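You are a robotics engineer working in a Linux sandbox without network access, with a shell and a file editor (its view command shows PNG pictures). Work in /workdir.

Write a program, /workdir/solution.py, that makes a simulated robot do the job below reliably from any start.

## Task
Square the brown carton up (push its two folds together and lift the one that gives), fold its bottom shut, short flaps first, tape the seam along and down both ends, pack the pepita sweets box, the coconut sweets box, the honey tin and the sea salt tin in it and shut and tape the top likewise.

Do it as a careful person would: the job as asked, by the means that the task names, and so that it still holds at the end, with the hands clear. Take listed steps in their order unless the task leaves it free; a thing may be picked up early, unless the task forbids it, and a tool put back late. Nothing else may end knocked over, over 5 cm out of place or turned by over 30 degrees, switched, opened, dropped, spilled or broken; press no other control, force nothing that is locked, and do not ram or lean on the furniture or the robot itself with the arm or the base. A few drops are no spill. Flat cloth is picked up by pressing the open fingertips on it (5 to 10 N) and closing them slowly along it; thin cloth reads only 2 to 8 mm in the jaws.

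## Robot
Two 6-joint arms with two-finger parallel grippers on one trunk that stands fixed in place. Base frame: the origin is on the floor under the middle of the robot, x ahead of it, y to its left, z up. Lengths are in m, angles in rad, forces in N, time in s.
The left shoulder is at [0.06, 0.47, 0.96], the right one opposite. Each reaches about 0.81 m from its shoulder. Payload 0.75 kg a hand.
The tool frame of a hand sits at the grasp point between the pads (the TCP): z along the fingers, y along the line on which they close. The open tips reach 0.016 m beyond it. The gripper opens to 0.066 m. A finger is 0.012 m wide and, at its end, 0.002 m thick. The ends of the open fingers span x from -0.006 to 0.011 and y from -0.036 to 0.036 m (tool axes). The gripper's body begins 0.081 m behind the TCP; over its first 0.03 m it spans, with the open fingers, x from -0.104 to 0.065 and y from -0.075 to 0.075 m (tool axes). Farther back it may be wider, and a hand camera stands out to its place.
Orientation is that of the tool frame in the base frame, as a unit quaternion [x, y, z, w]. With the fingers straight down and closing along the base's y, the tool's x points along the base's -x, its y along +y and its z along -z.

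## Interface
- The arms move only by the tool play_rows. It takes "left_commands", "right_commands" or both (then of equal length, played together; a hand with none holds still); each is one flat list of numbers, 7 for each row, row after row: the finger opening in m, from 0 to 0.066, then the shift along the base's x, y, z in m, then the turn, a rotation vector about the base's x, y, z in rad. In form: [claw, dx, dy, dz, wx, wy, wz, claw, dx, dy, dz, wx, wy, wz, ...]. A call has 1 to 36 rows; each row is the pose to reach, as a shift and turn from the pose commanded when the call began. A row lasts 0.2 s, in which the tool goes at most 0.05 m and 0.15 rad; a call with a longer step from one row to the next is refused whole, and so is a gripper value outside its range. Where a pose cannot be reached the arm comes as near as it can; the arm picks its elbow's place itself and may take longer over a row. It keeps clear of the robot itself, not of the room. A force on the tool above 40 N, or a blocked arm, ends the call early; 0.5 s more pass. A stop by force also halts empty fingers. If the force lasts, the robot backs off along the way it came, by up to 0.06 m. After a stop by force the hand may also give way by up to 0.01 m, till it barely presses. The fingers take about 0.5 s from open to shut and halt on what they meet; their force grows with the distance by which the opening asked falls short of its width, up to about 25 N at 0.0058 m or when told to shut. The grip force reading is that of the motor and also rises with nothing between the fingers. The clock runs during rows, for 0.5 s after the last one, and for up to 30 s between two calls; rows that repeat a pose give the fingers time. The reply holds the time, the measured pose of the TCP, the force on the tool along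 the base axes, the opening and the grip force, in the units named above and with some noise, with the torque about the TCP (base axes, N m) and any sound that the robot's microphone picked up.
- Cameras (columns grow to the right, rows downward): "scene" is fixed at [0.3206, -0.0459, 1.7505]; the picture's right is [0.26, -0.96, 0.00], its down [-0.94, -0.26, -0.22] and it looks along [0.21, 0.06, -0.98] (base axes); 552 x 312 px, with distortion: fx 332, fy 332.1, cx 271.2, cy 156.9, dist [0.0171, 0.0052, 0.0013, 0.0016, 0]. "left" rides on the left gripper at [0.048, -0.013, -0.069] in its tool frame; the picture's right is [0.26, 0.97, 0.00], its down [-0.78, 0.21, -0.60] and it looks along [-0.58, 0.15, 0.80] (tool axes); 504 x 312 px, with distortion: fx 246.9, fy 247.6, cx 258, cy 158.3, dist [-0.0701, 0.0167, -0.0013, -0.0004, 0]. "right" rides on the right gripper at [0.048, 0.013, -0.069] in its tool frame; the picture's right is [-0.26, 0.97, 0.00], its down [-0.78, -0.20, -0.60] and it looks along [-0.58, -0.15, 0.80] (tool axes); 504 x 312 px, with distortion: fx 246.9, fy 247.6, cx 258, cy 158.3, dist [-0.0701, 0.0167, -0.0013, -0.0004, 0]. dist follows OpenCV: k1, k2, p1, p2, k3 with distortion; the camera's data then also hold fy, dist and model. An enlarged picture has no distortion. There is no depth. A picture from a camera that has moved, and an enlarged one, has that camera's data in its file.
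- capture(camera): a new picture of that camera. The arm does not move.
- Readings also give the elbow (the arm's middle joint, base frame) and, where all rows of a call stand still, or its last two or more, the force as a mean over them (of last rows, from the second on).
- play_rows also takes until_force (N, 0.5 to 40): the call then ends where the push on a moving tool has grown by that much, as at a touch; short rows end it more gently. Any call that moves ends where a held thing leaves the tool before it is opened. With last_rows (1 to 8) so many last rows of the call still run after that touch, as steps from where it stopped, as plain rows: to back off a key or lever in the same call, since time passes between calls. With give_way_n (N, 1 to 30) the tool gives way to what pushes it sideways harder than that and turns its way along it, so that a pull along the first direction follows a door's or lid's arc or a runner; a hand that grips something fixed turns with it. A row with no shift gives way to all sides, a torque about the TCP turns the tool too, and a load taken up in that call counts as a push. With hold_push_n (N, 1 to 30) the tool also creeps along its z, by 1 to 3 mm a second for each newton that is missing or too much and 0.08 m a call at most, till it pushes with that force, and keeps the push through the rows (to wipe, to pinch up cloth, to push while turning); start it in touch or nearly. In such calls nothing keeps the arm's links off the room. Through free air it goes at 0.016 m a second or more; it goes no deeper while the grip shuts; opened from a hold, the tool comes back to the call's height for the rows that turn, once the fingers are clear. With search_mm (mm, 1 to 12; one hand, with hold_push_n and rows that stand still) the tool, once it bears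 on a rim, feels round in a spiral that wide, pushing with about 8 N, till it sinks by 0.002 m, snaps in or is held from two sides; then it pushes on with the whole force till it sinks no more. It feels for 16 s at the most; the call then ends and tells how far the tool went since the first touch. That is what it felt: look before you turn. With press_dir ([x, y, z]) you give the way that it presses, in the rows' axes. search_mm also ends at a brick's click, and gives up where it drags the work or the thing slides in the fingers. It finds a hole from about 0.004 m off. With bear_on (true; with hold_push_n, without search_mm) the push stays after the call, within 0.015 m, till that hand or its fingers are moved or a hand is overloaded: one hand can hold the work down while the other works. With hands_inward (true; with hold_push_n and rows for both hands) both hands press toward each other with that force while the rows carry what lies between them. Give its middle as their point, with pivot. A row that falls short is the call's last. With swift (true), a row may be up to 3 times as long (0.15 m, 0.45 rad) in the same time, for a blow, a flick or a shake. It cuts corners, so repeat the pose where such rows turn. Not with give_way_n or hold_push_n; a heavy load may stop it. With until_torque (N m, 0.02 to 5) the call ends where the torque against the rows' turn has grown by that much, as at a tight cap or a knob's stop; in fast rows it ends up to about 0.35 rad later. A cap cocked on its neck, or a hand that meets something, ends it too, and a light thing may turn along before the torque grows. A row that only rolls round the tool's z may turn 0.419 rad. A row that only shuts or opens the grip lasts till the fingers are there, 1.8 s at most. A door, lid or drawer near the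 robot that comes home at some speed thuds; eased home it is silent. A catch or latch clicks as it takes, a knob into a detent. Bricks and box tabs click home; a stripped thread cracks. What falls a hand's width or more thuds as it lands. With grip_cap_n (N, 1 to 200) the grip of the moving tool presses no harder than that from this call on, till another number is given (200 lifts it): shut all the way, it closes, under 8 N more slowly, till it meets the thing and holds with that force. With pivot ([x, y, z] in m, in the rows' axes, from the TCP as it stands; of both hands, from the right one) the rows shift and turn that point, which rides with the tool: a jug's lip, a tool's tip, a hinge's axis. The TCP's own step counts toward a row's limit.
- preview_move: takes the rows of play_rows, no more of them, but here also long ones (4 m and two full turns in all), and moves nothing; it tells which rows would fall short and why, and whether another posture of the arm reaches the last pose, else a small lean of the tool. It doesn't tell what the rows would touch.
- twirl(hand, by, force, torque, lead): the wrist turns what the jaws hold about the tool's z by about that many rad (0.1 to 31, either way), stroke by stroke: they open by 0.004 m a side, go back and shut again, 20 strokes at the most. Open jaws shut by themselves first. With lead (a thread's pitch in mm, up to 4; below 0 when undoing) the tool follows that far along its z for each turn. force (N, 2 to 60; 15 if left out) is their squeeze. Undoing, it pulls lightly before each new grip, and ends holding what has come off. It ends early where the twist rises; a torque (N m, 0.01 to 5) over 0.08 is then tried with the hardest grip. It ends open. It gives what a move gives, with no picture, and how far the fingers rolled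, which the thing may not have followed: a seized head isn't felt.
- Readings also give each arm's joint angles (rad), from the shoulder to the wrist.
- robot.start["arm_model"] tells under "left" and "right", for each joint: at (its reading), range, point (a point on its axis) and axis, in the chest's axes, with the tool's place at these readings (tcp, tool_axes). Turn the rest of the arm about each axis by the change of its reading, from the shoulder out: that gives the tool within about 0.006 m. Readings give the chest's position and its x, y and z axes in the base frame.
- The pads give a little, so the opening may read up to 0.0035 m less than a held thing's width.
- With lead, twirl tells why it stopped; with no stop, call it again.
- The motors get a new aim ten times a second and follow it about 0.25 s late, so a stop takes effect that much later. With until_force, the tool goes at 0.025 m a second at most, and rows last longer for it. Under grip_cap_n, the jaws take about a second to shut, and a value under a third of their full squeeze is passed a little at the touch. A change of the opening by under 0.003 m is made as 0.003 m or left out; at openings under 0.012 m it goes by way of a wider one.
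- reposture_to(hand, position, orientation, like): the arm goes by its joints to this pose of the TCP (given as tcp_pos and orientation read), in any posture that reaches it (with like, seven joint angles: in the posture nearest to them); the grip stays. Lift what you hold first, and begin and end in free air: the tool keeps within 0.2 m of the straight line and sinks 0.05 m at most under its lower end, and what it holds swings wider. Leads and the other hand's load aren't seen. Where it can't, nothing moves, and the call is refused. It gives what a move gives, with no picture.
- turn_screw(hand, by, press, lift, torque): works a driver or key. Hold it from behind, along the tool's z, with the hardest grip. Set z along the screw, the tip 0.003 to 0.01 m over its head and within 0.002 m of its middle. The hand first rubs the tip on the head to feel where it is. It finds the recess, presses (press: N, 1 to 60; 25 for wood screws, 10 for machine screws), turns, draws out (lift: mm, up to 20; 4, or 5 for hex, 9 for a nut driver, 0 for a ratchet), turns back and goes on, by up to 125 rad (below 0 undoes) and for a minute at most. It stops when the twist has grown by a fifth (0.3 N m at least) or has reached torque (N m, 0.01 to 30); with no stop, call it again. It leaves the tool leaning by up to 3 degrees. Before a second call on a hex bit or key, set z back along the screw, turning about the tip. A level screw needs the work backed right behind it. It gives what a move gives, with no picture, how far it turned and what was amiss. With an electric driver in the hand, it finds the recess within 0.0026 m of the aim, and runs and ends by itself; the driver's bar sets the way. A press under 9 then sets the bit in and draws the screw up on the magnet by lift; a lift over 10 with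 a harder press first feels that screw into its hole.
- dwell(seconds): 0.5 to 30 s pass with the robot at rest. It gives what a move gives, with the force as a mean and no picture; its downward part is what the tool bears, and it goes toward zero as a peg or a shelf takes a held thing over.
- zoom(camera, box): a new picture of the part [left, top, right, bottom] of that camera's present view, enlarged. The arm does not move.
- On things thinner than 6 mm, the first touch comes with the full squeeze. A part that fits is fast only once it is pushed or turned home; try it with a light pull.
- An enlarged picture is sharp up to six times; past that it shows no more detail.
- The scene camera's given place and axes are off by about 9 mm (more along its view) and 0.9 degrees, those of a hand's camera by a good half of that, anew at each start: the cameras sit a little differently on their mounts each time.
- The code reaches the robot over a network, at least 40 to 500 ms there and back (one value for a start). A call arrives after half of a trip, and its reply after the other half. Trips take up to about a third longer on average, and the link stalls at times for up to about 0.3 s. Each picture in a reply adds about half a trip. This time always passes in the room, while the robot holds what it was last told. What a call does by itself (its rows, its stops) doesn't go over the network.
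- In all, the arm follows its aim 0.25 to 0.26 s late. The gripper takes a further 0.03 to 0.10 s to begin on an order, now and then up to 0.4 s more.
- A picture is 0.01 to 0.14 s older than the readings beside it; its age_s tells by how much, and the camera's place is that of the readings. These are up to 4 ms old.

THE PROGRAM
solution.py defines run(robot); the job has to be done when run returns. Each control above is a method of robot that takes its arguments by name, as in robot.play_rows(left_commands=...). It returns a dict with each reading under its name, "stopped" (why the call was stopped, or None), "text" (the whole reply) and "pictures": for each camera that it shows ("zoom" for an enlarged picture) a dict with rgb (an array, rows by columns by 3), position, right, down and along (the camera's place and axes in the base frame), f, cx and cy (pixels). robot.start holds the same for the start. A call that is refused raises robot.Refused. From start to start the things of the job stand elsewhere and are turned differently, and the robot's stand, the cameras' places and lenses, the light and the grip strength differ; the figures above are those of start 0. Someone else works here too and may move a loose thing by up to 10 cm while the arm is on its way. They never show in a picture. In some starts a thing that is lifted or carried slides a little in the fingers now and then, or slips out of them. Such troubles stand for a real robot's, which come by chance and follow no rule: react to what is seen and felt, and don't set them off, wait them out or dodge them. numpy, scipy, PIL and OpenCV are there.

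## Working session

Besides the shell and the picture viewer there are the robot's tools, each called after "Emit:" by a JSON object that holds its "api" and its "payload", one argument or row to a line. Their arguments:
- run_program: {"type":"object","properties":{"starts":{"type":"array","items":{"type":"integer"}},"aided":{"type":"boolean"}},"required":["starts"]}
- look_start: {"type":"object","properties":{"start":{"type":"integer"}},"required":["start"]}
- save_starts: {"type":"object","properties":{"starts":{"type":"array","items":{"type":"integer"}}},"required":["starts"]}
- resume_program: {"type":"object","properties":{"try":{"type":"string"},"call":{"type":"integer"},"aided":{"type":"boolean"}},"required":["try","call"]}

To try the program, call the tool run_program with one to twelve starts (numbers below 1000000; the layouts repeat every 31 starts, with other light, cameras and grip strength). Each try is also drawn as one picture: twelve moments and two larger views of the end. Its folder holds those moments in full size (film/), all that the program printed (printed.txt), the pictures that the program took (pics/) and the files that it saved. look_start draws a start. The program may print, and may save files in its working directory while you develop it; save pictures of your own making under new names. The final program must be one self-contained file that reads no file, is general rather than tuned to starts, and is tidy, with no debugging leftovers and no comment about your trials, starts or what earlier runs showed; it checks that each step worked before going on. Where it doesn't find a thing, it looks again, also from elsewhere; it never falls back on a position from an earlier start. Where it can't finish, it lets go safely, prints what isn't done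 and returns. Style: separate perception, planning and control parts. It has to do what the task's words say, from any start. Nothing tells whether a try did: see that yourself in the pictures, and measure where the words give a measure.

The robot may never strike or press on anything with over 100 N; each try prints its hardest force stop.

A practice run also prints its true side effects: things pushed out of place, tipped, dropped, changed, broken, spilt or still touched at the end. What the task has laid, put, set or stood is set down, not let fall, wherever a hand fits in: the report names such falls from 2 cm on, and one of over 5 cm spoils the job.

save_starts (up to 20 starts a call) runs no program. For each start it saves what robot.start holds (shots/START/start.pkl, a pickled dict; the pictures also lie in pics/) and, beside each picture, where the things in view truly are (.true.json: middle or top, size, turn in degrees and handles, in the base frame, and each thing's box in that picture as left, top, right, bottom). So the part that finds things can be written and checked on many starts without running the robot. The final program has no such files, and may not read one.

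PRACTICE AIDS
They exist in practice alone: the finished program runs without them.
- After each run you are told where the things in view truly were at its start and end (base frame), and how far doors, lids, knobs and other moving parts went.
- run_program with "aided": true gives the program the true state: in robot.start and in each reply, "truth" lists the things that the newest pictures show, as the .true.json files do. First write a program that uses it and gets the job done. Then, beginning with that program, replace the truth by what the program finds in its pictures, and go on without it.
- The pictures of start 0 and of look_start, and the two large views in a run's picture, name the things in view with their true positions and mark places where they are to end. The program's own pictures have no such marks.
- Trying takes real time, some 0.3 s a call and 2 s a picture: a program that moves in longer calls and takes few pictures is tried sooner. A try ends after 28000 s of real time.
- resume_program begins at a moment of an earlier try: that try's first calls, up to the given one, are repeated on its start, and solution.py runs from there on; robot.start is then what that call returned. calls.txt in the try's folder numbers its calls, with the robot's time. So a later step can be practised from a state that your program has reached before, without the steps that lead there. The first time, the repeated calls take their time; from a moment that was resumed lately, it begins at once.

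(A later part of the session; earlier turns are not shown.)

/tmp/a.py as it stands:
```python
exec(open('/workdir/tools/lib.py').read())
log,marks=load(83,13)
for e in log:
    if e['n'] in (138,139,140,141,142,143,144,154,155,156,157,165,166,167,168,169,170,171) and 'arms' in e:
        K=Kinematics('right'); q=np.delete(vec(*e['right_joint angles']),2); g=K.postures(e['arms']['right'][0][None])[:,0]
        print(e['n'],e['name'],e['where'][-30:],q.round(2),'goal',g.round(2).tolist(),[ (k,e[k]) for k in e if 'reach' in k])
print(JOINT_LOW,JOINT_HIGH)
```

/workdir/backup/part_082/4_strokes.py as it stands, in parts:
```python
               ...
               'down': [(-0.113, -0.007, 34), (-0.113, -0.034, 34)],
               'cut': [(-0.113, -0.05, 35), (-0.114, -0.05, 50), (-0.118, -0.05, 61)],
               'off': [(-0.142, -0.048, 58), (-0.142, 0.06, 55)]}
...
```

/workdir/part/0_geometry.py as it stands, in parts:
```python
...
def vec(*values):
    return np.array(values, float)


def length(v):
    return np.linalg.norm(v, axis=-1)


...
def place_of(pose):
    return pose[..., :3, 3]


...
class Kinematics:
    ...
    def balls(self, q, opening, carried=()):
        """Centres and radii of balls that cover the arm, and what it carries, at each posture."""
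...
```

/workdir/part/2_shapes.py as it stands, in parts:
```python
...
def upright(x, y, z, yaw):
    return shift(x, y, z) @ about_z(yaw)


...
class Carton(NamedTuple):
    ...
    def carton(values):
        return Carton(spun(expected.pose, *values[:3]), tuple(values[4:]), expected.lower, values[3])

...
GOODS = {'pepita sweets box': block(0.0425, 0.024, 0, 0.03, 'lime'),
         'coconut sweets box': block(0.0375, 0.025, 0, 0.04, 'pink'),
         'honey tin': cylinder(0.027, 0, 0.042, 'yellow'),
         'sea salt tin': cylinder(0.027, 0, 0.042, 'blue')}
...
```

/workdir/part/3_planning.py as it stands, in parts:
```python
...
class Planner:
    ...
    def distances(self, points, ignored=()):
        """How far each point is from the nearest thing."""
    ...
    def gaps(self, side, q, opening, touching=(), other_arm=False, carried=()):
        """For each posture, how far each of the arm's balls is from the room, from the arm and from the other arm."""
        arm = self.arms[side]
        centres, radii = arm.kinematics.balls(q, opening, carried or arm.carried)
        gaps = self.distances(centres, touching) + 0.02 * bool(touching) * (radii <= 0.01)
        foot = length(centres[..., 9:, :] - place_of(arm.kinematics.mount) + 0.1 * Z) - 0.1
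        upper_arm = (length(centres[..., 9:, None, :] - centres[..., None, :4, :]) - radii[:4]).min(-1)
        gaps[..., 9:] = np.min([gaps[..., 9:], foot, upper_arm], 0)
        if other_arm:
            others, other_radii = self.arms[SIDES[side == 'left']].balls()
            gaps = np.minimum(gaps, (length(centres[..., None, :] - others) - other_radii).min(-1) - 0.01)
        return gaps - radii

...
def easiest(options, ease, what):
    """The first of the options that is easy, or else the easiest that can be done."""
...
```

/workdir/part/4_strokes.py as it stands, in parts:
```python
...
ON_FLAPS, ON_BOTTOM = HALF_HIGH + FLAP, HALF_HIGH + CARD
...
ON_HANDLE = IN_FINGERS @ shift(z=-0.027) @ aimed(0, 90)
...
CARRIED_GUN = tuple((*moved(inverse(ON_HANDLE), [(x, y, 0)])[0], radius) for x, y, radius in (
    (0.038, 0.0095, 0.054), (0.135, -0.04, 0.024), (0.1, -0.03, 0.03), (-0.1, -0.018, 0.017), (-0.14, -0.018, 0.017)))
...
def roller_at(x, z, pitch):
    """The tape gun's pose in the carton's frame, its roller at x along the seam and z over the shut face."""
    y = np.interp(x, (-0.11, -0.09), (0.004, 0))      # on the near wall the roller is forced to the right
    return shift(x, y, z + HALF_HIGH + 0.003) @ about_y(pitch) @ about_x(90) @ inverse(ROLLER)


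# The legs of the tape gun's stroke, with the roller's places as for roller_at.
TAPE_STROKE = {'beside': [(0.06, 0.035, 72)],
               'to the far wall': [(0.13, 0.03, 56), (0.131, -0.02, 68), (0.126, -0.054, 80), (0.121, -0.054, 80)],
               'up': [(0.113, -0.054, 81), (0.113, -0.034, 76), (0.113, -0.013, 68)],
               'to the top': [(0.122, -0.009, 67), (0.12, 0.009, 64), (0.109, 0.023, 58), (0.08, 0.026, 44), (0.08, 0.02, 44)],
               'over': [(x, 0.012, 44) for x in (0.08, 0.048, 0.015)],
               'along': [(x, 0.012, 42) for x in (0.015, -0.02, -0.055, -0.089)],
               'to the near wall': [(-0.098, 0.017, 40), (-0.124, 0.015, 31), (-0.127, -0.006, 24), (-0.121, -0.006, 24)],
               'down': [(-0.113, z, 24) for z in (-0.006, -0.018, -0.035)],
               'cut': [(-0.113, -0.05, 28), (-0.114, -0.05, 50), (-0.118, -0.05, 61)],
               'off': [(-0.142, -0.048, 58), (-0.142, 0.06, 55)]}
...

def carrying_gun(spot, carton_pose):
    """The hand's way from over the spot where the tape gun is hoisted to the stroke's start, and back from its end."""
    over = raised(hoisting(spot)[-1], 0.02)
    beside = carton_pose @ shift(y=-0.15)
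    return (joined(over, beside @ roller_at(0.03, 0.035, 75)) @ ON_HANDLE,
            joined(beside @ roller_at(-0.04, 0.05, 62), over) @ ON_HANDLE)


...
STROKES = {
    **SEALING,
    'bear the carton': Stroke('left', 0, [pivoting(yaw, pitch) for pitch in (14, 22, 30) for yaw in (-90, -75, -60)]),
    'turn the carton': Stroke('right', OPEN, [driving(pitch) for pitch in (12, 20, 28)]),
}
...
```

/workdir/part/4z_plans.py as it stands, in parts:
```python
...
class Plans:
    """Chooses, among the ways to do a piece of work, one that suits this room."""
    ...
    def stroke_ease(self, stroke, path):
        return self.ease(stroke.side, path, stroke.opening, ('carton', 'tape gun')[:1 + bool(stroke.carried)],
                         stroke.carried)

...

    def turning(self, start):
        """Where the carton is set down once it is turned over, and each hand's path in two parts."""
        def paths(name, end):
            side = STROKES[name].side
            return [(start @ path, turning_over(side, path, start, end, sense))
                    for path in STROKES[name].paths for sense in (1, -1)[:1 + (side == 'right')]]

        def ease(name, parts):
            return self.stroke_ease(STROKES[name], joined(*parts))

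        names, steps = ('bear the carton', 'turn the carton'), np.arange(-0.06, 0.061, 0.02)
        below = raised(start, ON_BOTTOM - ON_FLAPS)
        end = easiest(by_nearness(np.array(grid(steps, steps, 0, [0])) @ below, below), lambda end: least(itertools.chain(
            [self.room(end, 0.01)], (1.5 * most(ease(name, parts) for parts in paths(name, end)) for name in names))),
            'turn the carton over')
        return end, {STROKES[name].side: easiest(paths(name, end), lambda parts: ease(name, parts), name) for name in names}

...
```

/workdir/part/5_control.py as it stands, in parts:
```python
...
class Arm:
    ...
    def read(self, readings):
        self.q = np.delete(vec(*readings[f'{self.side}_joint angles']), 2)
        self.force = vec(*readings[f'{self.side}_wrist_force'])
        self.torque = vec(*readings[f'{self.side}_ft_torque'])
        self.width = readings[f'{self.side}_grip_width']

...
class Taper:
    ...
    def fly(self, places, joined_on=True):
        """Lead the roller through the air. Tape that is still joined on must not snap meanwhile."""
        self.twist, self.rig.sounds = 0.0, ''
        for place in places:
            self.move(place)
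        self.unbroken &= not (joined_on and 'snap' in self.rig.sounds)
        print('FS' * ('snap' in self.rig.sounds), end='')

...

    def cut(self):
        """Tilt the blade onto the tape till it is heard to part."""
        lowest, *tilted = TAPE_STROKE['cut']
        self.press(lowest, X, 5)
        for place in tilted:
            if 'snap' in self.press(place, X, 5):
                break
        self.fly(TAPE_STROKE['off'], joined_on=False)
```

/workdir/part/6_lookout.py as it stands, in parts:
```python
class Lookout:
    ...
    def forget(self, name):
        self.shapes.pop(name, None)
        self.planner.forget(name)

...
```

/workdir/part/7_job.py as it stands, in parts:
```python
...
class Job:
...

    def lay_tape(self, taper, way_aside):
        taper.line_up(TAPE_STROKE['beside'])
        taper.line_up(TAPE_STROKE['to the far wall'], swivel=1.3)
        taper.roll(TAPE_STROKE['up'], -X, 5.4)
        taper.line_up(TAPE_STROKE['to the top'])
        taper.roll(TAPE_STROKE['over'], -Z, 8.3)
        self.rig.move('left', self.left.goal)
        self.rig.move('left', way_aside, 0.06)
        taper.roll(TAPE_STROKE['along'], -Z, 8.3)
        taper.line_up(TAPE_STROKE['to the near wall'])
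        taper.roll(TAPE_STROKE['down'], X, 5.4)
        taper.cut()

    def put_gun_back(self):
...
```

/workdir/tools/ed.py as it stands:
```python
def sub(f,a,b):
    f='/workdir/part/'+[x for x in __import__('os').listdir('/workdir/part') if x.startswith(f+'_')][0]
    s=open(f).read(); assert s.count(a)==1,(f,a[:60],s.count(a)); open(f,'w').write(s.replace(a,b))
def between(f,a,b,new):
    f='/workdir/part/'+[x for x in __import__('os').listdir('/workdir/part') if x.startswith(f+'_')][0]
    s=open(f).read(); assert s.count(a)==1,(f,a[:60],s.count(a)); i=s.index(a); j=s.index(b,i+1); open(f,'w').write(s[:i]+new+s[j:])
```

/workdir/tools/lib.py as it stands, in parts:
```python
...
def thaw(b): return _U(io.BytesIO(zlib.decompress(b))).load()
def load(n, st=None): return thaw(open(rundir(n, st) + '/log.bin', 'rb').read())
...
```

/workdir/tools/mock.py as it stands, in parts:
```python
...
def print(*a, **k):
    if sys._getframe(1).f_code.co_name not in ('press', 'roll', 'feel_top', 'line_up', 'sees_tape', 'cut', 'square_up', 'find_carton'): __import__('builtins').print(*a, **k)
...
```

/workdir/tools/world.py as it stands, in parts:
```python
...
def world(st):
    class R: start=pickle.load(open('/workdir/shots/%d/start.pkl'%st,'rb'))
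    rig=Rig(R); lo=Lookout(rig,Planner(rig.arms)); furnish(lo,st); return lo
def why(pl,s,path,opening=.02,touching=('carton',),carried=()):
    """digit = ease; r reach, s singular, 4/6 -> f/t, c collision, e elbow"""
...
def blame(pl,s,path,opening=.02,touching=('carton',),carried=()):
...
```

```bash
cd /workdir && sed -i "s/ and 'arms' in e:/ and 'right_joint angles' in e:/" /tmp/a.py; python3 /tmp/a.py | cut -c1-330; sed -n 1,132p part/4z_plans.py
```

```text
139 play_rows n>views_of>hand_view>go>travel [-0.46  0.07  2.25  0.92  1.57 -0.08] goal [[-0.45, 0.07, 2.25, 0.88, 1.54, -0.08], [-0.45, 0.07, 2.25, -2.26, -1.54, 3.06]] []
140 play_rows find_carton>views_of>hand_view [-0.46  0.07  2.26  0.92  1.57 -0.08] goal [[-0.45, 0.07, 2.25, 0.88, 1.54, -0.08], [-0.45, 0.07, 2.25, -2.26, -1.54, 3.06]] []
143 play_rows p:1981>approach:1977>go>travel [0.15 0.02 2.47 0.02 1.23 0.66] goal [[1.07, 0.05, 2.67, -1.7, 0.57, 2.49], [1.07, 0.05, 2.67, 1.44, -0.57, -0.65]] [('right hand out of reach, approached as far as the arm can', "row 12 (row 12: the arm would meet the robot's body; short by 0.006 m and 0.07 rad)")]
144 play_rows ttempt:1958>withdraw:1967>move [0.15 0.02 2.47 0.02 1.23 0.66] goal [[0.17, 0.02, 2.47, -0.01, 1.2, 0.66], [0.17, 0.02, 2.47, 3.13, -1.2, -2.48]] []
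156 play_rows p:1981>approach:1977>go>travel [-0.08 -0.18  2.47  0.19  1.45  0.05] goal [[1.07, 0.05, 2.67, -1.69, 0.57, 2.49], [1.07, 0.05, 2.67, 1.45, -0.57, -0.65]] [('right hand out of reach, approached as far as the arm can', "row 13 (row 13: the arm would meet the robot's body; short by 0.014 m and 0.122 rad)")]
157 play_rows ttempt:1958>withdraw:1967>move [-0.08 -0.18  2.47  0.19  1.45  0.05] goal [[-0.07, -0.18, 2.47, 0.16, 1.42, 0.04], [-0.07, -0.18, 2.47, -2.98, -1.42, -3.1]] []
165 play_rows n>views_of>hand_view>go>travel [-0.49 -0.68  2.25  0.84  1.86 -0.01] goal [[-0.48, -0.68, 2.25, 0.81, 1.84, -0.01], [-0.48, -0.68, 2.25, -2.34, -1.84, 3.13]] []
166 play_rows find_carton>views_of>hand_view [-0.49 -0.68  2.25  0.84  1.86 -0.02] goal [[-0.48, -0.68, 2.25, 0.81, 1.84, -0.01], [-0.48, -0.68, 2.25, -2.34, -1.84, 3.13]] []
169 play_rows p:1981>approach:1977>go>travel [ 1.04  0.04  2.67 -1.66  0.59  2.48] goal [[1.07, 0.05, 2.67, -1.71, 0.56, 2.5], [1.07, 0.05, 2.67, 1.43, -0.56, -0.64]] []
170 play_rows >stand_up:2095>grasp:1982>move [ 1.02  0.09  2.66 -1.74  0.58  2.54] goal [[1.04, 0.09, 2.66, -1.78, 0.56, 2.56], [1.04, 0.09, 2.66, 1.36, -0.56, -0.59]] []
171 play_rows tand_up:2095>grasp:1983>settle [ 1.02  0.09  2.66 -1.75  0.59  2.56] goal [[1.04, 0.09, 2.66, -1.78, 0.56, 2.56], [1.04, 0.09, 2.66, 1.36, -0.56, -0.59]] []
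[-3.054 -1.815  0.35  -3.054 -1.833 -3.054] [3.054 1.222 2.9   3.054 2.199 3.054]
HULL = np.array(list(itertools.product(np.linspace(-0.105, 0.105, 7), np.linspace(-0.075, 0.075, 5),
                                       (-ON_FLAPS, -ON_BOTTOM, 0.03, ON_FLAPS))))


def by_nearness(poses, start):
    """Upright poses, ordered by how little they are shifted and turned from the start."""
    return sorted(poses, key=lambda pose: length(place_of(pose - start)[:2])
                  + 0.002 * abs(wrapped(yaw_of(pose) - yaw_of(start))))


def grid(xs, ys, z, yaws):
    return [upright(x, y, z, yaw) for x, y, yaw in itertools.product(xs, ys, yaws)]


class Plans:
    """Chooses, among the ways to do a piece of work, one that suits this room."""

    def __init__(self, planner, table_z, table_front):
        self.planner, self.table_z, self.table_front = planner, table_z, table_front

    def ease(self, side, path, opening=0.0, touching=('carton',), carried=()):
        return self.planner.rated(side, path, opening, touching, carried)[0]

    def room(self, poses, overhang=0.0):
        """The ease with which the carton fits on the table in these poses."""
        points = moved(poses, HULL)
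        low = points[..., 2] < self.table_z + 0.02
        return min(self.planner.distances(points, ('table', 'carton')).min() / 0.025,
                   (points[low][:, 0].min(initial=9) - self.table_front + overhang + 0.015) / 0.02)

    def retreat(self, side, pose, opening):
        """The pose to which a hand best goes straight to get clear of whatever it is at."""
        def gain(end):
            path = np.linspace(pose, end, 8)
            q = self.planner.arms[side].kinematics.postures(path)[0]
            gaps = self.planner.clearance(side, q, opening, other_arm=True) if (q[1:, 2] > JOINT_LOW[2]).all() else -1
            return np.minimum(gaps, 0.03).mean() - 0.02 * length(place_of(end - pose))

        return max((raised(backed(pose, back), up) for back in (0, 0.03, 0.07) for up in (0, 0.03, 0.07, 0.15)), key=gain)

    def stroke_ease(self, stroke, path):
        return self.ease(stroke.side, path, stroke.opening, ('carton', 'tape gun')[:1 + bool(stroke.carried)],
                         stroke.carried)

    def stroke(self, name, pose):
        return easiest(STROKES[name].paths, lambda path: self.stroke_ease(STROKES[name], pose @ path), name)

    def work_ease(self, pose, late=False):
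        """The ease of shutting and taping the carton in this pose, and of turning it over if it stands on its flaps.

        Late in the work, when its short flaps are folded, it may overhang the table but must leave reach to spare.
        """
        on_flaps = pose[2, 3] - self.table_z > 0.1
        strokes = [(stroke, spun(pose, 0.008 * late, 0, 0) if stroke.carried else pose)
                   for name, stroke in (STROKES if on_flaps else SEALING).items() if not (late and name in SHORT_FOLDS)]
        return least(itertools.chain([self.room(pose, 0.02 * (late or not on_flaps))], (
            most(self.stroke_ease(stroke, place @ path) for path in stroke.paths) for stroke, place in strokes)))

    def work_pose(self, height, late=False):
        poses = grid(np.arange(0.38, 0.58, 0.015), np.arange(-0.22, -0.03, 0.02), self.table_z + height,
                     range(-24, 13, 6))
        return easiest(by_nearness(poses, upright(0.44, -0.1, 0, -4)), lambda pose: self.work_ease(pose, late),
                       'work on the carton')

    def stand_up_paths(self, lying, standing, twists=(0,)):
        """The right hand's paths to stand the carton up. A twisted pinch first turns the carton as it lies."""
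        for twist in twists:
            edge = place_of(lying.pose @ pinch(lying, NEAR, 0, 0.012, 0, 0))
            poses = standing_up(at(edge) @ about_z(twist) @ at(-edge) @ lying.pose, standing)
            if self.room(poses[1:], 0.05) > 0.2:
                for roll, (lean, along) in itertools.product((0, 180), PINCH_LEANS):
                    yield poses @ pinch(lying, NEAR, along, 0.022, lean, roll)

    def stand_up(self, lying, standing):
        return easiest(self.stand_up_paths(lying, standing, (0, -8, -15, 8)), lambda path: 1.5 * self.pinch_ease(path),
                       'stand the carton up')

    def pinch_ease(self, path):
        return self.ease('right', joined(backed(path[0], 0.045), path), 0.04)

    def fold_ease(self, side, path):
        return min(self.ease(side, path) / 0.45, 1)

    def dragging_flat(self, flat):
        """The right hand's path to bring the flat carton where both hands get at its folds, or None if they do."""
        def ease(pose):
            corners = moved(pose @ FLAT_CARTON[0][1], FLAT_CARTON[0][0].edges[:, 0])
            return least(itertools.chain(
                [(moved(pose, [(0, -0.17, 0)])[0, 0] - self.table_front - 0.07) / 0.01,
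                 1 if pose is flat else self.planner.distances(corners, ('table', 'carton')).min() / 0.02],
                (most(self.fold_ease(side, opening_up(side, hold, pose)) for hold in FOLD_HOLDS) for side in SIDES)))

        steps = np.arange(-0.12, 0.121, 0.02)
        pose = easiest([flat] + by_nearness(np.array(grid(steps, steps, 0, [0])) @ flat, flat), ease, 'open the carton')
        if pose is not flat:
            return easiest([slid(flat, pose) @ pressing_flat(lean) for lean in (0, 10, 20)],
                           lambda path: self.ease('right', hovering(path), OPEN), 'move the flat carton')
        return None

    def squaring(self, flat, standing):
        """Where to slide the opened carton so that it can be stood up, and each hand's hold in its fold."""
        holds = {side: [(hold, later) for hold in FOLD_HOLDS if self.fold_ease(side, opening_up(side, hold, flat)) > 0.2
                        for later in (hold, (52, 18, hold[2]), (54, 30, hold[2]))] for side in SIDES}

        def eases(bed):
            yield self.room(standing_up(bed @ LYING, standing), 0.04)
            yield 2 * most(map(self.pinch_ease, self.stand_up_paths(Carton(bed @ LYING), standing)))
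            for side in SIDES:
                yield most(self.fold_ease(side, squaring(side, hold, flat, bed)) for hold in holds[side])

        beds = grid(np.arange(0.4, 0.57, 0.02), np.arange(-0.24, -0.05, 0.03), self.table_z, (-24, -12, 0, 12))
        bed = easiest([flat] + by_nearness(np.array(beds) @ shift(y=0.1), flat), lambda bed: least(eases(bed)),
                      'square the carton up')
        return bed, {side: easiest(holds[side], lambda hold: self.fold_ease(side, squaring(side, hold, flat, bed)),
                                   'hold the folds') for side in SIDES}

    def shifting(self, carton, end):
        """The right hand's path as it slides the standing carton by one of its flaps."""
        return easiest([slid(carton.pose, end) @ pinch(carton, flap, 0, 0.04 - 0.0006 * abs(lean), lean, roll)
                        for lean in (0, 18, -18, 30, -30) for flap in (RIGHT, NEAR) for roll in (0, 180)],
                       self.pinch_ease, 'shift the carton')

    def gun_room(self, poses):
        points = moved(poses, np.vstack([moved(pose, solid.corners) for solid, pose in TAPE_GUN]))
        return min(self.planner.distances(points, ('table', 'tape gun')).min() / 0.03,
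                   (poses[..., 0, 3].min() - self.table_front - 0.03) / 0.02)

    def gun_aside(self, gun):
        """A place for the tape gun that leaves more room for the work."""
        return easiest([spun(gun, dx, dy, 0) for dy in (-0.11, -0.08, -0.05) for dx in (0, -0.04, 0.04)], lambda spot: min(
            self.gun_room(spot), self.ease('right', slid(gun, spot) @ ON_HANDLE, 0.05, ['tape gun'])), 'move the tape gun')
```

```bash
cd /workdir && cat > /tmp/a.py <<'E'
exec(open('/workdir/tools/lib.py').read())
import re
for r,st in ((83,13),(75,18)):
  log,marks=load(r,st); j=thaw(marks[min(marks)])[0]; P=j.planner
  for e in log:
    k=[k for k in e if 'reach' in k]
    if k and 'right_joint angles' in e:
        side=k[0].split()[0]; q=np.delete(vec(*e[side+'_joint angles']),2); a=P.arms[side]; c,rad=a.kinematics.balls(q,e[side+'_grip_width'])
        print(r,st,e['n'],e[k[0]],q.round(2),e[side+'_tcp_pos'],e['where'][-50:])
        for n in ('platform','mast'):
            g=P.distances(c,set(P.boxes)-{n})-rad; print('  ',n,g.min().round(3),g.argmin(),c[g.argmin()],rad[g.argmin()])
        g=length(c[9:]-place_of(a.kinematics.mount)+.1*Z)-.1-rad[9:]; print('   foot',g.min().round(3),9+g.argmin(),c[9+g.argmin()], place_of(a.kinematics.mount))
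        g=(length(c[9:,None]-c[None,:4])-rad[:4]).min(-1)-rad[9:]; print('   upper',g.min().round(3),9+g.argmin())
E
python3 /tmp/a.py | cut -c1-250; grep -n "def balls" -B22 -A14 part/0_geometry.py | head -80
```

```text
83 13 143 row 12 (row 12: the arm would meet the robot's body; short by 0.006 m and 0.07 rad) [0.15 0.02 2.47 0.02 1.23 0.66] [0.1969, -0.4444, 0.8533] 4>stand_up:2095>grasp:1981>approach:1977>go>travel
   platform 0.012 9 [ 0.1872 -0.467   0.8498] 0.006
   mast 0.222 3 [ 0.0641 -0.4693  1.2499] 0.055
   foot 0.023 9 [ 0.1872 -0.467   0.8498] [ 0.0589 -0.4707  0.96  ]
   upper 0.105 23
83 13 156 row 13 (row 13: the arm would meet the robot's body; short by 0.014 m and 0.122 rad) [-0.08 -0.18  2.47  0.19  1.45  0.05] [0.1833, -0.4419, 0.9059] 4>stand_up:2095>grasp:1981>approach:1977>go>travel
   platform 0.054 9 [ 0.1743 -0.4664  0.8926] 0.006
   mast 0.212 3 [ 0.008  -0.4666  1.2454] 0.055
   foot 0.014 9 [ 0.1743 -0.4664  0.8926] [ 0.0589 -0.4707  0.96  ]
   upper 0.065 23
75 18 981 row 1 (row 1: the arm would meet the robot's body; short by 0.021 m and 0.07 rad) [ 1.33  0.72  1.61  0.98 -0.32  0.84] [0.2588, -0.1227, 0.8371] d_far_flap:2050>begin:1984>approach:1865>go>travel
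   platform 0.026 20 [ 0.2326 -0.0228  0.8376] 0.027
   mast 0.069 4 [0.1235 0.2382 1.1488] 0.06
   foot 0.327 26 [0.1803 0.0253 0.9448] [0.0607 0.471  0.9606]
   upper 0.263 26
75 18 996 row 6 (row 6: the arm would meet the robot's body; short by 0.039 m and 0.105 rad) [ 1.35  0.77  1.51  0.91 -0.42  0.98] [0.2621, -0.1507, 0.856] d_far_flap:2050>begin:1984>approach:1865>go>travel
   platform 0.026 20 [ 0.2326 -0.0534  0.8423] 0.027
   mast 0.064 4 [0.1207 0.2276 1.1357] 0.06
   foot 0.344 26 [0.1749 0.0054 0.941 ] [0.0607 0.471  0.9606]
   upper 0.263 26
75 18 1012 row 1 (row 1: the arm would meet the robot's body; short by 0.006 m and 0.035 rad) [ 1.35  0.78  1.56  0.87 -0.38  0.92] [0.2569, -0.1354, 0.8261] d_far_flap:2050>begin:1984>approach:1865>go>travel
   platform 0.025 24 [ 0.2137 -0.0382  0.8883] 0.04
   mast 0.066 4 [0.1231 0.2264 1.1332] 0.06
   foot 0.331 26 [0.176  0.0167 0.9248] [0.0607 0.471  0.9606]
   upper 0.263 26
155-        wrist = inverse(self.mount) @ hand @ inverse(self.HAND)
156-        x, y, z = np.moveaxis(place_of(wrist), -1, 0)
157-        upper, fore, kink = math.hypot(0.0595, 0.3), 0.3, math.atan2(0.0595, 0.3)
158-        cos = (x * x + y * y + z * z - upper ** 2 - fore ** 2) / (2 * upper * fore)
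159-        bend = np.arccos(np.where(np.abs(cos) <= 1, cos, np.nan))
160-        waist = np.arctan2(y, x)
161-        lean = np.arctan2(np.hypot(x, y), z) - np.arctan2(fore * np.sin(bend), upper + fore * cos)
162-        rest = about_y(-np.degrees(lean + bend)) @ about_z(-np.degrees(waist)) @ wrist
163-        both = [np.stack([waist, lean - kink, bend + kink,
164-                          np.arctan2(k * rest[..., 1, 2], k * rest[..., 0, 2]),
165-                          k * np.arccos(np.clip(rest[..., 2, 2], -1, 1)),
166-                          np.arctan2(k * rest[..., 2, 1], -k * rest[..., 2, 0])], -1) for k in (1, -1)]
167-        return np.array(both) * self.signs - self.zeros
168-
169-    def torques(self, links, link, point, force):
170-        """What a force at a point of one link does to the joints."""
171-        joints = np.stack(links[:6], -3)
172-        axes = np.stack([joints[..., i, :3, k] for i, k in enumerate((2, 1, 1, 2, 1, 2))], -2)
173-        levers = moved(links[link], [point]) - place_of(joints)
174-        moments = np.cross(levers, np.asarray(force)[..., None, :])
175-        return (moments * axes).sum(-1) * self.signs * (np.arange(6) <= link)
176-
177:    def balls(self, q, opening, carried=()):
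178-        """Centres and radii of balls that cover the arm, and what it carries, at each posture."""
179-        fingers = [(x, side * (opening / 2 + y), z, r) for side in (-1, 1) for x, y, z, r in (
180-            (0, 0.002, -0.006, 0.006), (-0.001, 0.005, -0.021, 0.010),
181-            (-0.002, 0.009, -0.043, 0.017), (-0.002, 0.01, -0.071, 0.025))]
182-        rail = [(-0.017, y, -0.101, 0.027) for y in (-0.055, -0.02, 0.02, 0.055)]
183-        body = [(-0.057, 0, -0.136, 0.03), (-0.092, 0, -0.131, 0.032), (0.046, 0.013 * self.mirror, -0.086, 0.02),
184-                (0, 0, -0.14, 0.04), (0, 0, -0.18, 0.04), (0, 0, -0.216, 0.042)]
185-        upper_arm = [(0, 0, z, 0.055) for z in (0.05, 0.13, 0.21, 0.29)]
186-        forearm = [(0, 0, 0, 0.06)] + [(0, 0, z, 0.042) for z in (0.07, 0.13, 0.19, 0.25)]
187-        links = self.links(q)
188-        groups = [(links[1], np.array(upper_arm)), (links[2], np.array(forearm)),
189-                  (links[6], np.array(fingers + rail + body + list(carried)))]
190-        return (np.concatenate([moved(pose, group[:, :3]) for pose, group in groups], -2),
191-                np.concatenate([group[:, 3] for _, group in groups]))
```

```bash
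cd /workdir && cat tools/world.py | head -50; cat tools/dry; sed -n '/^class Stroke\|^Stroke/,$p' part/4_strokes.py | head -50; tools/dry 4 2>&1 | tail -12 | cut -c1-250
```

```text
exec(open('/workdir/tools/lib.py').read())
def layout(st):
    """true-ish layout of a saved start"""
    if st>=100:
        P,front=layout(st%20); g=np.random.default_rng(st); c=P['carton']@shift(y=-.1); d=shift(g.uniform(-.01,.01),g.uniform(-.02,.02))
        B=upright(min(c[0,3]+g.uniform(0,.11),.65),c[1,3]+g.uniform(.33,.37),.73,g.uniform(0,360)); B[0,3]=max(B[0,3],front+.15)
        P={n:d@(B@inverse(P['board'])@p if n in GOODS or n=='board' else p) for n,p in P.items()}
        P['carton']=d@upright(*place_of(c),g.uniform(-9,22))@shift(y=.1)
        return P,front+d[0,3]
    f='/workdir/shots/%d/layout.pkl'%st
    if os.path.exists(f): return pickle.load(open(f,'rb'))
    S=pickle.load(open('/workdir/shots/%d/start.pkl'%st,'rb')); T={}
    for c in ('left','right','scene'):
        T.update({t['name']:t for t in json.load(open('/workdir/shots/%d/pics/000_%s.true.json'%(st,c)))['things']})
    v=View(S['pictures']['scene'],'scene'); v.balls=tuple(map(np.concatenate,zip(*[Arm(s,S).balls() for s in SIDES]))); v.screens=[PLATFORM]
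    P={n:upright(*T[n]['centre'][:2],.738,T[n]['yaw']) for n in GOODS}
    t=T.get('brown carton')
    P['carton']=upright(*t['centre'][:2],.73,t['yaw']+90)@shift(y=.1) if t else located(FLAT_CARTON,[v],vec(.56,-.06,.73),.08,range(-30,31,5))[0]
    c=place_of(P['carton']@shift(y=-.1)); t=T.get('red tape gun')
    P['tape gun']=upright(*t['centre'],t['yaw']) if t else located(TAPE_GUN,[v],c+[.04,-.38,.029],.08,range(-8,13,4))[0]
    P['board']=upright(*np.mean([place_of(P[n]) for n in GOODS],0)[:2],.73,T['honey tin']['yaw'])
    front={2:.33,19:.235,18:.21,4:.21,5:.33,13:.27}.get(st) or table_extent([v],.73)[0]
    pickle.dump((P,front),open(f,'wb')); return P,front
def furnish(lookout,st):
    P,front=layout(st); pl=lookout.planner; y=(P['carton']@shift(y=-.1))[1,3]
    lookout.table_z,lookout.table_front=.73,front
    pl.put('table',[(front,y-.65,0),(1.4,y+.55,.73)]); pl.put('leaflet',[(-.005,y-.25,0),(.2,y+.25,.33)],shift(front+.41,0,.73)@about_y(29))
    for n,p in P.items(): lookout.note(n,{'carton':FLAT_CARTON,'tape gun':TAPE_GUN,'board':BOARD}.get(n) or [(GOODS[n],np.eye(4))],p)
def world(st):
    class R: start=pickle.load(open('/workdir/shots/%d/start.pkl'%st,'rb'))
    rig=Rig(R); lo=Lookout(rig,Planner(rig.arms)); furnish(lo,st); return lo
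def why(pl,s,path,opening=.02,touching=('carton',),carried=()):
    """digit = ease; r reach, s singular, 4/6 -> f/t, c collision, e elbow"""
    e=pl.rated(s,path,opening,touching,carried)[0]
    if e>0: return str(min(9,int(e*10)))
    path=joined(path); out=[]
    for q in pl.arms[s].kinematics.postures(filled_in([joined(path[0],path)],.02,6)[0]):
        if not np.isfinite(q).all() or q[:,2].min()<.38: return '.'
        sl=np.r_[np.minimum(q-JOINT_LOW,JOINT_HIGH-q).min(0)-.03-(abs(np.diff(q,axis=0)).max(0)>3),abs(q[:,4]).min()-STRAIGHT_WRIST,pl.clearance(s,q,opening,touching,carried=carried).min()]
        out.append((sl.min(),'wSefbtsc'[sl.argmin()]))
    return max(out)[1]

def blame(pl,s,path,opening=.02,touching=('carton',),carried=()):
    path=joined(path); out=[]; K=pl.arms[s].kinematics
    for q in K.postures(filled_in([joined(path[0],path)],.02,6)[0]):
        if not np.isfinite(q).all(): return 'unreachable %s'%np.isfinite(q).all(1).mean()
        sl=np.r_[np.minimum(q-JOINT_LOW,JOINT_HIGH-q).min(0)-.03,2*(abs(q[:,4]).min()-STRAIGHT_WRIST),1-abs(np.diff(q,axis=0)).max()]/.25
        c,r=K.balls(q,opening,carried); G={}
        for n in pl.boxes.keys()-set(touching):
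            g=pl.distances(c,pl.boxes.keys()-{n})-r; g[...,r<=.01]+=.02*bool(touching); G[n]=(round(g.min()*1e3),np.unravel_index(g.argmin(),g.shape))
#!/usr/bin/env python3
"""dry START... -- run solution.py on a kinematic mock; perception returns what is expected"""
import sys, os, signal, glob, json, pickle
signal.alarm(560)
G = dict(__name__='sol', glob=glob, json=json, os=os); exec(compile(open('/workdir/solution.py').read(), 'solution.py', 'exec'), G)
exec(open('/workdir/tools/world.py').read().split('\n', 1)[1], G); exec(open('/workdir/tools/mock.py').read(), G)
os.makedirs('/tmp/dry', exist_ok=True); os.chdir('/tmp/dry')
for st in sys.argv[1:]:
    print('--', st, end=' '); G['DEV'].update(log=[], marks={}); G['DEV'].pop('job', 0); G['run'](G['Mock'](int(st)))
class Stroke(NamedTuple):
    """A piece of work for one hand, with the paths in the carton's frame that would do it, the best first."""

    side: str
    opening: float
    paths: list
    carried: tuple = ()


SHORT_FOLDS = {
    'fold the far flap': Stroke('right', 0, [folding(FAR, FAR_FOLD, (yaw - 5) / 700, yaw, 90) for yaw in (5, 15)]),
    'fold the near flap': Stroke('left', 0, [folding(NEAR, NEAR_FOLD, 0.008, yaw, -90) for yaw in (-10, -18, -26)]),
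    'nip the near flap': Stroke('right', ASTRIDE, [nipping(lean, side) for lean in (4, 12) for side in (1, -1)]),
}
SEALING = {
    'tape the seam': Stroke('right', 0.023, [taping()], CARRIED_GUN),
    **SHORT_FOLDS,
    'back the carton': Stroke('left', 0, [backing(yaw) for yaw in (-20, -35, -45)]),
    'hold the far flap': Stroke('right', ASTRIDE, [holding_far_short(pitch) for pitch in (78, 72)]),
    'fold the left flap': Stroke('left', 0, [folding_left_long(yaw) for yaw in (-90, -75, -62, -52)]),
    'fold the right flap': Stroke('right', 0, [folding(RIGHT, RIGHT_FOLD, 0.03, yaw, 90) for yaw in (90, 75)]),
    'hold the flaps': Stroke('left', 0, [holding_shut(yaw) for yaw in (-72, -80, -88, -62)]),
}
STROKES = {
    **SEALING,
    'bear the carton': Stroke('left', 0, [pivoting(yaw, pitch) for pitch in (14, 22, 30) for yaw in (-90, -75, -60)]),
    'turn the carton': Stroke('right', OPEN, [driving(pitch) for pitch in (12, 20, 28)]),
}


class Slot(NamedTuple):
    """How the right hand holds one of the goods, in that thing's frame, and where in the carton it lets go."""

    hold: np.ndarray
    end: np.ndarray
    shove: float = 0.0     # so far it comes along the floor at the last, which closes up what is there

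    @property
    def path(self):
        lowest = shift(-self.shove, 0, -ON_BOTTOM) @ self.end
        inward = np.outer((-0.45, -0.4, -0.08, 0), place_of(lowest))
        return joined(shift(*inward.T[:2], (0.17, 0.13, 0.08, 0)) @ lowest, shift(self.shove) @ lowest)


# The hand is wider than the carton. So it holds the goods by their tops, and leans over the middle to clear the flaps.
# The low box goes to the near end, where the flap is bent far in.
SLOTS = {
    'honey tin': Slot(shift(z=0.031) @ aimed(0, 64), upright(0.053, -0.036, 0.053, 21) @ about_y(-15) @ aimed(-90, 58)),
    'sea salt tin': Slot(shift(z=0.031) @ aimed(0, 67), upright(0.052, 0.031, 0.052, -26) @ about_y(-15) @ aimed(90, 57)),
    'coconut sweets box': Slot(shift(0.012, 0, 0.029) @ aimed(0, 67), shift(0.014, 0.034, 0.047) @ aimed(90, 67), 0.014),
-- 4 ff100 mf100 ssccnf100 stmmf100 f100 pf100 f100 pf100 f100 pf100 f100 pmccnmf100 618 SETBACK no room or reach to take up the tape gun attempt:1958>seal:2339>tape_seam:2221>hoisting_spot>easiest
Setback: no room or reach to take up the tape gun
f100 656 SETBACK no room or reach to take up the tape gun attempt:1958>seal:2339>tape_seam:2221>hoisting_spot>easiest
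Setback: no room or reach to take up the tape gun
f100 694 SETBACK no room or reach to take up the tape gun attempt:1958>seal:2339>tape_seam:2221>hoisting_spot>easiest
Setback: no room or reach to take up the tape gun
f100 732 SETBACK no room or reach to take up the tape gun attempt:1958>seal:2339>tape_seam:2221>hoisting_spot>easiest
Setback: no room or reach to take up the tape gun
f100 770 SETBACK no room or reach to take up the tape gun attempt:1958>seal:2339>tape_seam:2221>hoisting_spot>easiest
Setback: no room or reach to take up the tape gun
Not done: shut and tape its top; put the tape gun back
calls 778 t 1367
```

```bash
cd /workdir; cat > /tmp/a.py <<'E'
exec(open('/workdir/tools/world.py').read())
lo=world(4); pl=lo.planner
for n in list(GOODS): lo.forget(n)
P=Plans(pl,.73,lo.table_front)
def stroke(p):
    S=dict(TAPE_STROKE); S['to the near wall']=[(-0.098, 0.017, 40), (-0.124, 0.015, (p+38)/2), (-0.127, -0.006, p), (-0.121, -0.006, p)]
    S['down']=[(-.113,z,p) for z in (-.006,-.035)]; S['cut']=[(-.113,-.05,max(p+3,30))]+S['cut'][1:]
    return roller_at(*np.transpose(sum(S.values(), []))) @ ON_HANDLE
for h in (ON_BOTTOM,ON_FLAPS):
  for yaw in (-12,0,12):
    print('h',h,'yaw',yaw)
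    for y in (-.06,-.1,-.14):
        print('  y',y,*['p%d '%p+''.join(why(pl,'right',upright(x,y,.73+h,yaw)@stroke(p),.023,('carton','tape gun'),CARRIED_GUN) for x in np.arange(.38,.55,.015)) for p in (34,29,24)])
print(blame(pl,'right',upright(.44,-.12,.73+ON_BOTTOM,6)@stroke(24),.023,('carton','tape gun'),CARRIED_GUN))
E
python3 /tmp/a.py | cut -c1-400
```

```text
h 0.054000000000000006 yaw -12
  y -0.06 p34 tttff13ccccS p29 ttttff0ccccS p24 ttttffcccccS
  y -0.1 p34 ttff034ccccc p29 tttffc0ccccc p24 ttttfccccccc
  y -0.14 p34 ttf0354ccccc p29 ttffcc0ccccc p24 ttfffccccccc
h 0.054000000000000006 yaw 0
  y -0.06 p34 5555563c.... p29 cccccc3c.... p24 cccccccc....
  y -0.1 p34 5555563cc... p29 cccccc3cc... p24 ccccccccc...
  y -0.14 p34 2345563ccc.. p29 cccccc3ccc.. p24 cccccccccc..
h 0.054000000000000006 yaw 12
  y -0.06 p34 5553S....... p29 ccccS....... p24 ccccc.......
  y -0.1 p34 355540...... p29 cccc00...... p24 cccccc......
  y -0.14 p34 e13464S..... p29 eccc04S..... p24 eeccccS.....
h 0.12050000000000001 yaw -12
  y -0.06 p34 tttff24771c. p29 ftttf02571c. p24 ftttff0351c.
  y -0.1 p34 ttff147971cc p29 tttff24771cc p24 tttff02571cc
  y -0.14 p34 ttf1479971cc p29 ttff258971cc p24 tffff25871cc
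h 0.12050000000000001 yaw 0
  y -0.06 p34 89999983.... p29 28999983.... p24 c3899983....
  y -0.1 p34 899999983... p29 289999983... p24 c38999983...
  y -0.14 p34 345689996c.. p29 234567996c.. p24 c23456796c..
h 0.12050000000000001 yaw 12
  y -0.06 p34 99970....... p29 69970....... p24 c7970.......
  y -0.1 p34 568972...... p29 456772...... p24 c35672......
  y -0.14 p34 2346870..... p29 0134670..... p24 ee12460.....
0.58 e platform -9 ball17@48/64
```

```bash
cd /workdir && cat > /tmp/e.py <<'E'
exec(open('/workdir/tools/ed.py').read())
sub('4', "'down': [(-0.113, z, 24) for z in (-0.006, -0.018, -0.035)],", "'down': [(-0.113, -0.006, 24), (-0.113, -0.018, 27), (-0.113, -0.035, 31)],")
sub('4', "(-0.113, -0.05, 28)", "(-0.113, -0.05, 35)")
sub('3', "+ 0.1 * Z) - 0.1\n", "+ 0.1 * Z) - 0.115\n")
E
python3 /tmp/e.py; tools/mk; sed -i 's/    return roller_at(\*np.transpose(sum(S.values/    if p==0: S=TAPE_STROKE\n&/; s/for p in (34,29,24)/for p in (34,0)/' /tmp/a.py; python3 /tmp/a.py | cut -c1-200
```

```text
h 0.054000000000000006 yaw -12
  y -0.06 p34 tttff13ccccS p0 ttttff0ccccS
  y -0.1 p34 ttff034ccccc p0 ttttff2ccccc
  y -0.14 p34 ttf0354ccccc p0 ttfff14ccccc
h 0.054000000000000006 yaw 0
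  y -0.06 p34 5555563c.... p0 c333333c....
  y -0.1 p34 5555563cc... p0 c333333cc...
  y -0.14 p34 2345563ccc.. p0 c223333ccc..
h 0.054000000000000006 yaw 12
  y -0.06 p34 5553S....... p0 c333S.......
  y -0.1 p34 355540...... p0 c33340......
  y -0.14 p34 e13464S..... p0 ee0244S.....
h 0.12050000000000001 yaw -12
  y -0.06 p34 tttff24771c. p0 ftttff0351c.
  y -0.1 p34 ttff147971cc p0 tttff02571cc
  y -0.14 p34 ttf1479971cc p0 tffff25871cc
h 0.12050000000000001 yaw 0
  y -0.06 p34 89999983.... p0 c3899983....
  y -0.1 p34 899999983... p0 c38999983...
  y -0.14 p34 345689996c.. p0 c23456796c..
h 0.12050000000000001 yaw 12
  y -0.06 p34 99970....... p0 c7970.......
  y -0.1 p34 568972...... p0 c35672......
  y -0.14 p34 2346870..... p0 ee12460.....
0.58 e platform -9 ball17@48/64
```

```bash
cd /workdir && cat > /tmp/e.py <<'E'
exec(open('/workdir/tools/ed.py').read())
between('4', "# The legs of the tape gun's stroke", "def carrying_gun", '''def tape_legs(flatter=0):
    """The legs of the tape gun's stroke, with the roller's places as for roller_at.

    A gun that is held flatter bears harder on the near wall, but asks more of the arm's reach.
    """
    upper, middle, lower = 34 - flatter * vec(1, 0.7, 0.3)
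    return {'beside': [(0.06, 0.035, 72)],
            'to the far wall': [(0.13, 0.03, 56), (0.131, -0.02, 68), (0.126, -0.054, 80), (0.121, -0.054, 80)],
            'up': [(0.113, -0.054, 81), (0.113, -0.034, 76), (0.113, -0.013, 68)],
            'to the top': [(0.122, -0.009, 67), (0.12, 0.009, 64), (0.109, 0.023, 58), (0.08, 0.026, 44),
                           (0.08, 0.02, 44)],
            'over': [(x, 0.012, 44) for x in (0.08, 0.048, 0.015)],
            'along': [(x, 0.012, 42) for x in (0.015, -0.02, -0.055, -0.089)],
            'to the near wall': [(-0.098, 0.017, 41), (-0.125, 0.015, lower), (-0.127, -0.006, upper),
                                 (-0.121, -0.006, upper)],
            'down': [(-0.113, -0.006, upper), (-0.113, -0.018, middle), (-0.113, -0.035, lower)],
            'cut': [(-0.113, -0.05, 35), (-0.114, -0.05, 50), (-0.118, -0.05, 61)],
            'off': [(-0.142, -0.048, 58), (-0.142, 0.06, 55)]}


def taping(flatter=0):
    return roller_at(*np.transpose(sum(tape_legs(flatter).values(), []))) @ ON_HANDLE


''')
sub('4z', "    def turning(self, start):", '''    def tape_legs(self, carton_pose):
        def ease(flatter):
            return 4 * self.stroke_ease(STROKES['tape the seam'], carton_pose @ taping(flatter))

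        return tape_legs(easiest((10, 7, 4, 0), ease, 'tape the seam'))

    def turning(self, start):''')
sub('5', '''    def cut(self):
        """Tilt the blade onto the tape till it is heard to part."""
        lowest, *tilted = TAPE_STROKE['cut']
''', '''    def cut(self, places):
        """Tilt the blade onto the tape till it is heard to part."""
        lowest, *tilted = places
''')
sub('5', "        self.fly(TAPE_STROKE['off'], joined_on=False)\n", "")
sub('7', "        taper.cut()\n", "        taper.cut(legs['cut'])\n        taper.fly(legs['off'], joined_on=False)\n")
sub('7', "def lay_tape(self, taper, way_aside):\n", "def lay_tape(self, taper, way_aside):\n        legs = self.plans.tape_legs(self.carton.pose)\n        print('flat', legs['down'][0][2], end=' ')\n")
f='/workdir/part/7_job.py'; s=open(f).read().replace('TAPE_STROKE[','legs['); open(f,'w').write(s)
E
python3 /tmp/e.py; grep -n TAPE_STROKE part/* tools/*; tools/dryall | sed 's/f100 //g' | cut -c1-150
```

```text
-- 0 fmssccnflat 24.0 stmmppppmccnflat 24.0 sp OK
-- 1 fmssccnflat 24.0 stmmppppmccnflat 24.0 sp OK
-- 2 fmssccnflat 24.0 stmmppppmccnflat 24.0 sp OK
-- 3 fmssccnflat 24.0 stmmppppmccnflat 24.0 sp OK
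-- 4 fmssccnflat 24.0 stmmppppmccnmflat 24.0 sp OK
-- 5 fmssccnflat 24.0 stmmppppmccnflat 24.0 sp OK
-- 6 fmssccnflat 24.0 stmmppppmccnflat 24.0 sp OK
-- 7 fmssccnflat 24.0 stmmppppmccnflat 24.0 sp OK
-- 8 fmssccnflat 24.0 stmmppppmccnflat 24.0 sp OK
-- 9 fmssccnflat 24.0 stmmppppmccnflat 24.0 sp OK
-- 10 fmssccnflat 24.0 stmmppppmccnflat 24.0 sp OK
-- 11 fmssccnflat 24.0 stmmppppmccnflat 24.0 sp OK
-- 12 fmssccnflat 24.0 stmmppppmccnflat 24.0 sp OK
-- 13 fmssccnflat 24.0 stmmppppmccnflat 24.0 sp OK
-- 14 fmssccnflat 24.0 stmmppppmccnflat 24.0 sp OK
-- 15 fmssccnflat 24.0 stmmppppmccnflat 24.0 sp OK
-- 16 fmssccnflat 24.0 stmmppppmccnflat 24.0 sp OK
-- 17 fmssccnflat 24.0 stmmppppmccnflat 24.0 sp OK
-- 18 fmssccnflat 24.0 stmmppppmccnmflat 24.0 sp OK
-- 19 fmssccnflat 24.0 stmmppppmccnflat 24.0 sp OK
```

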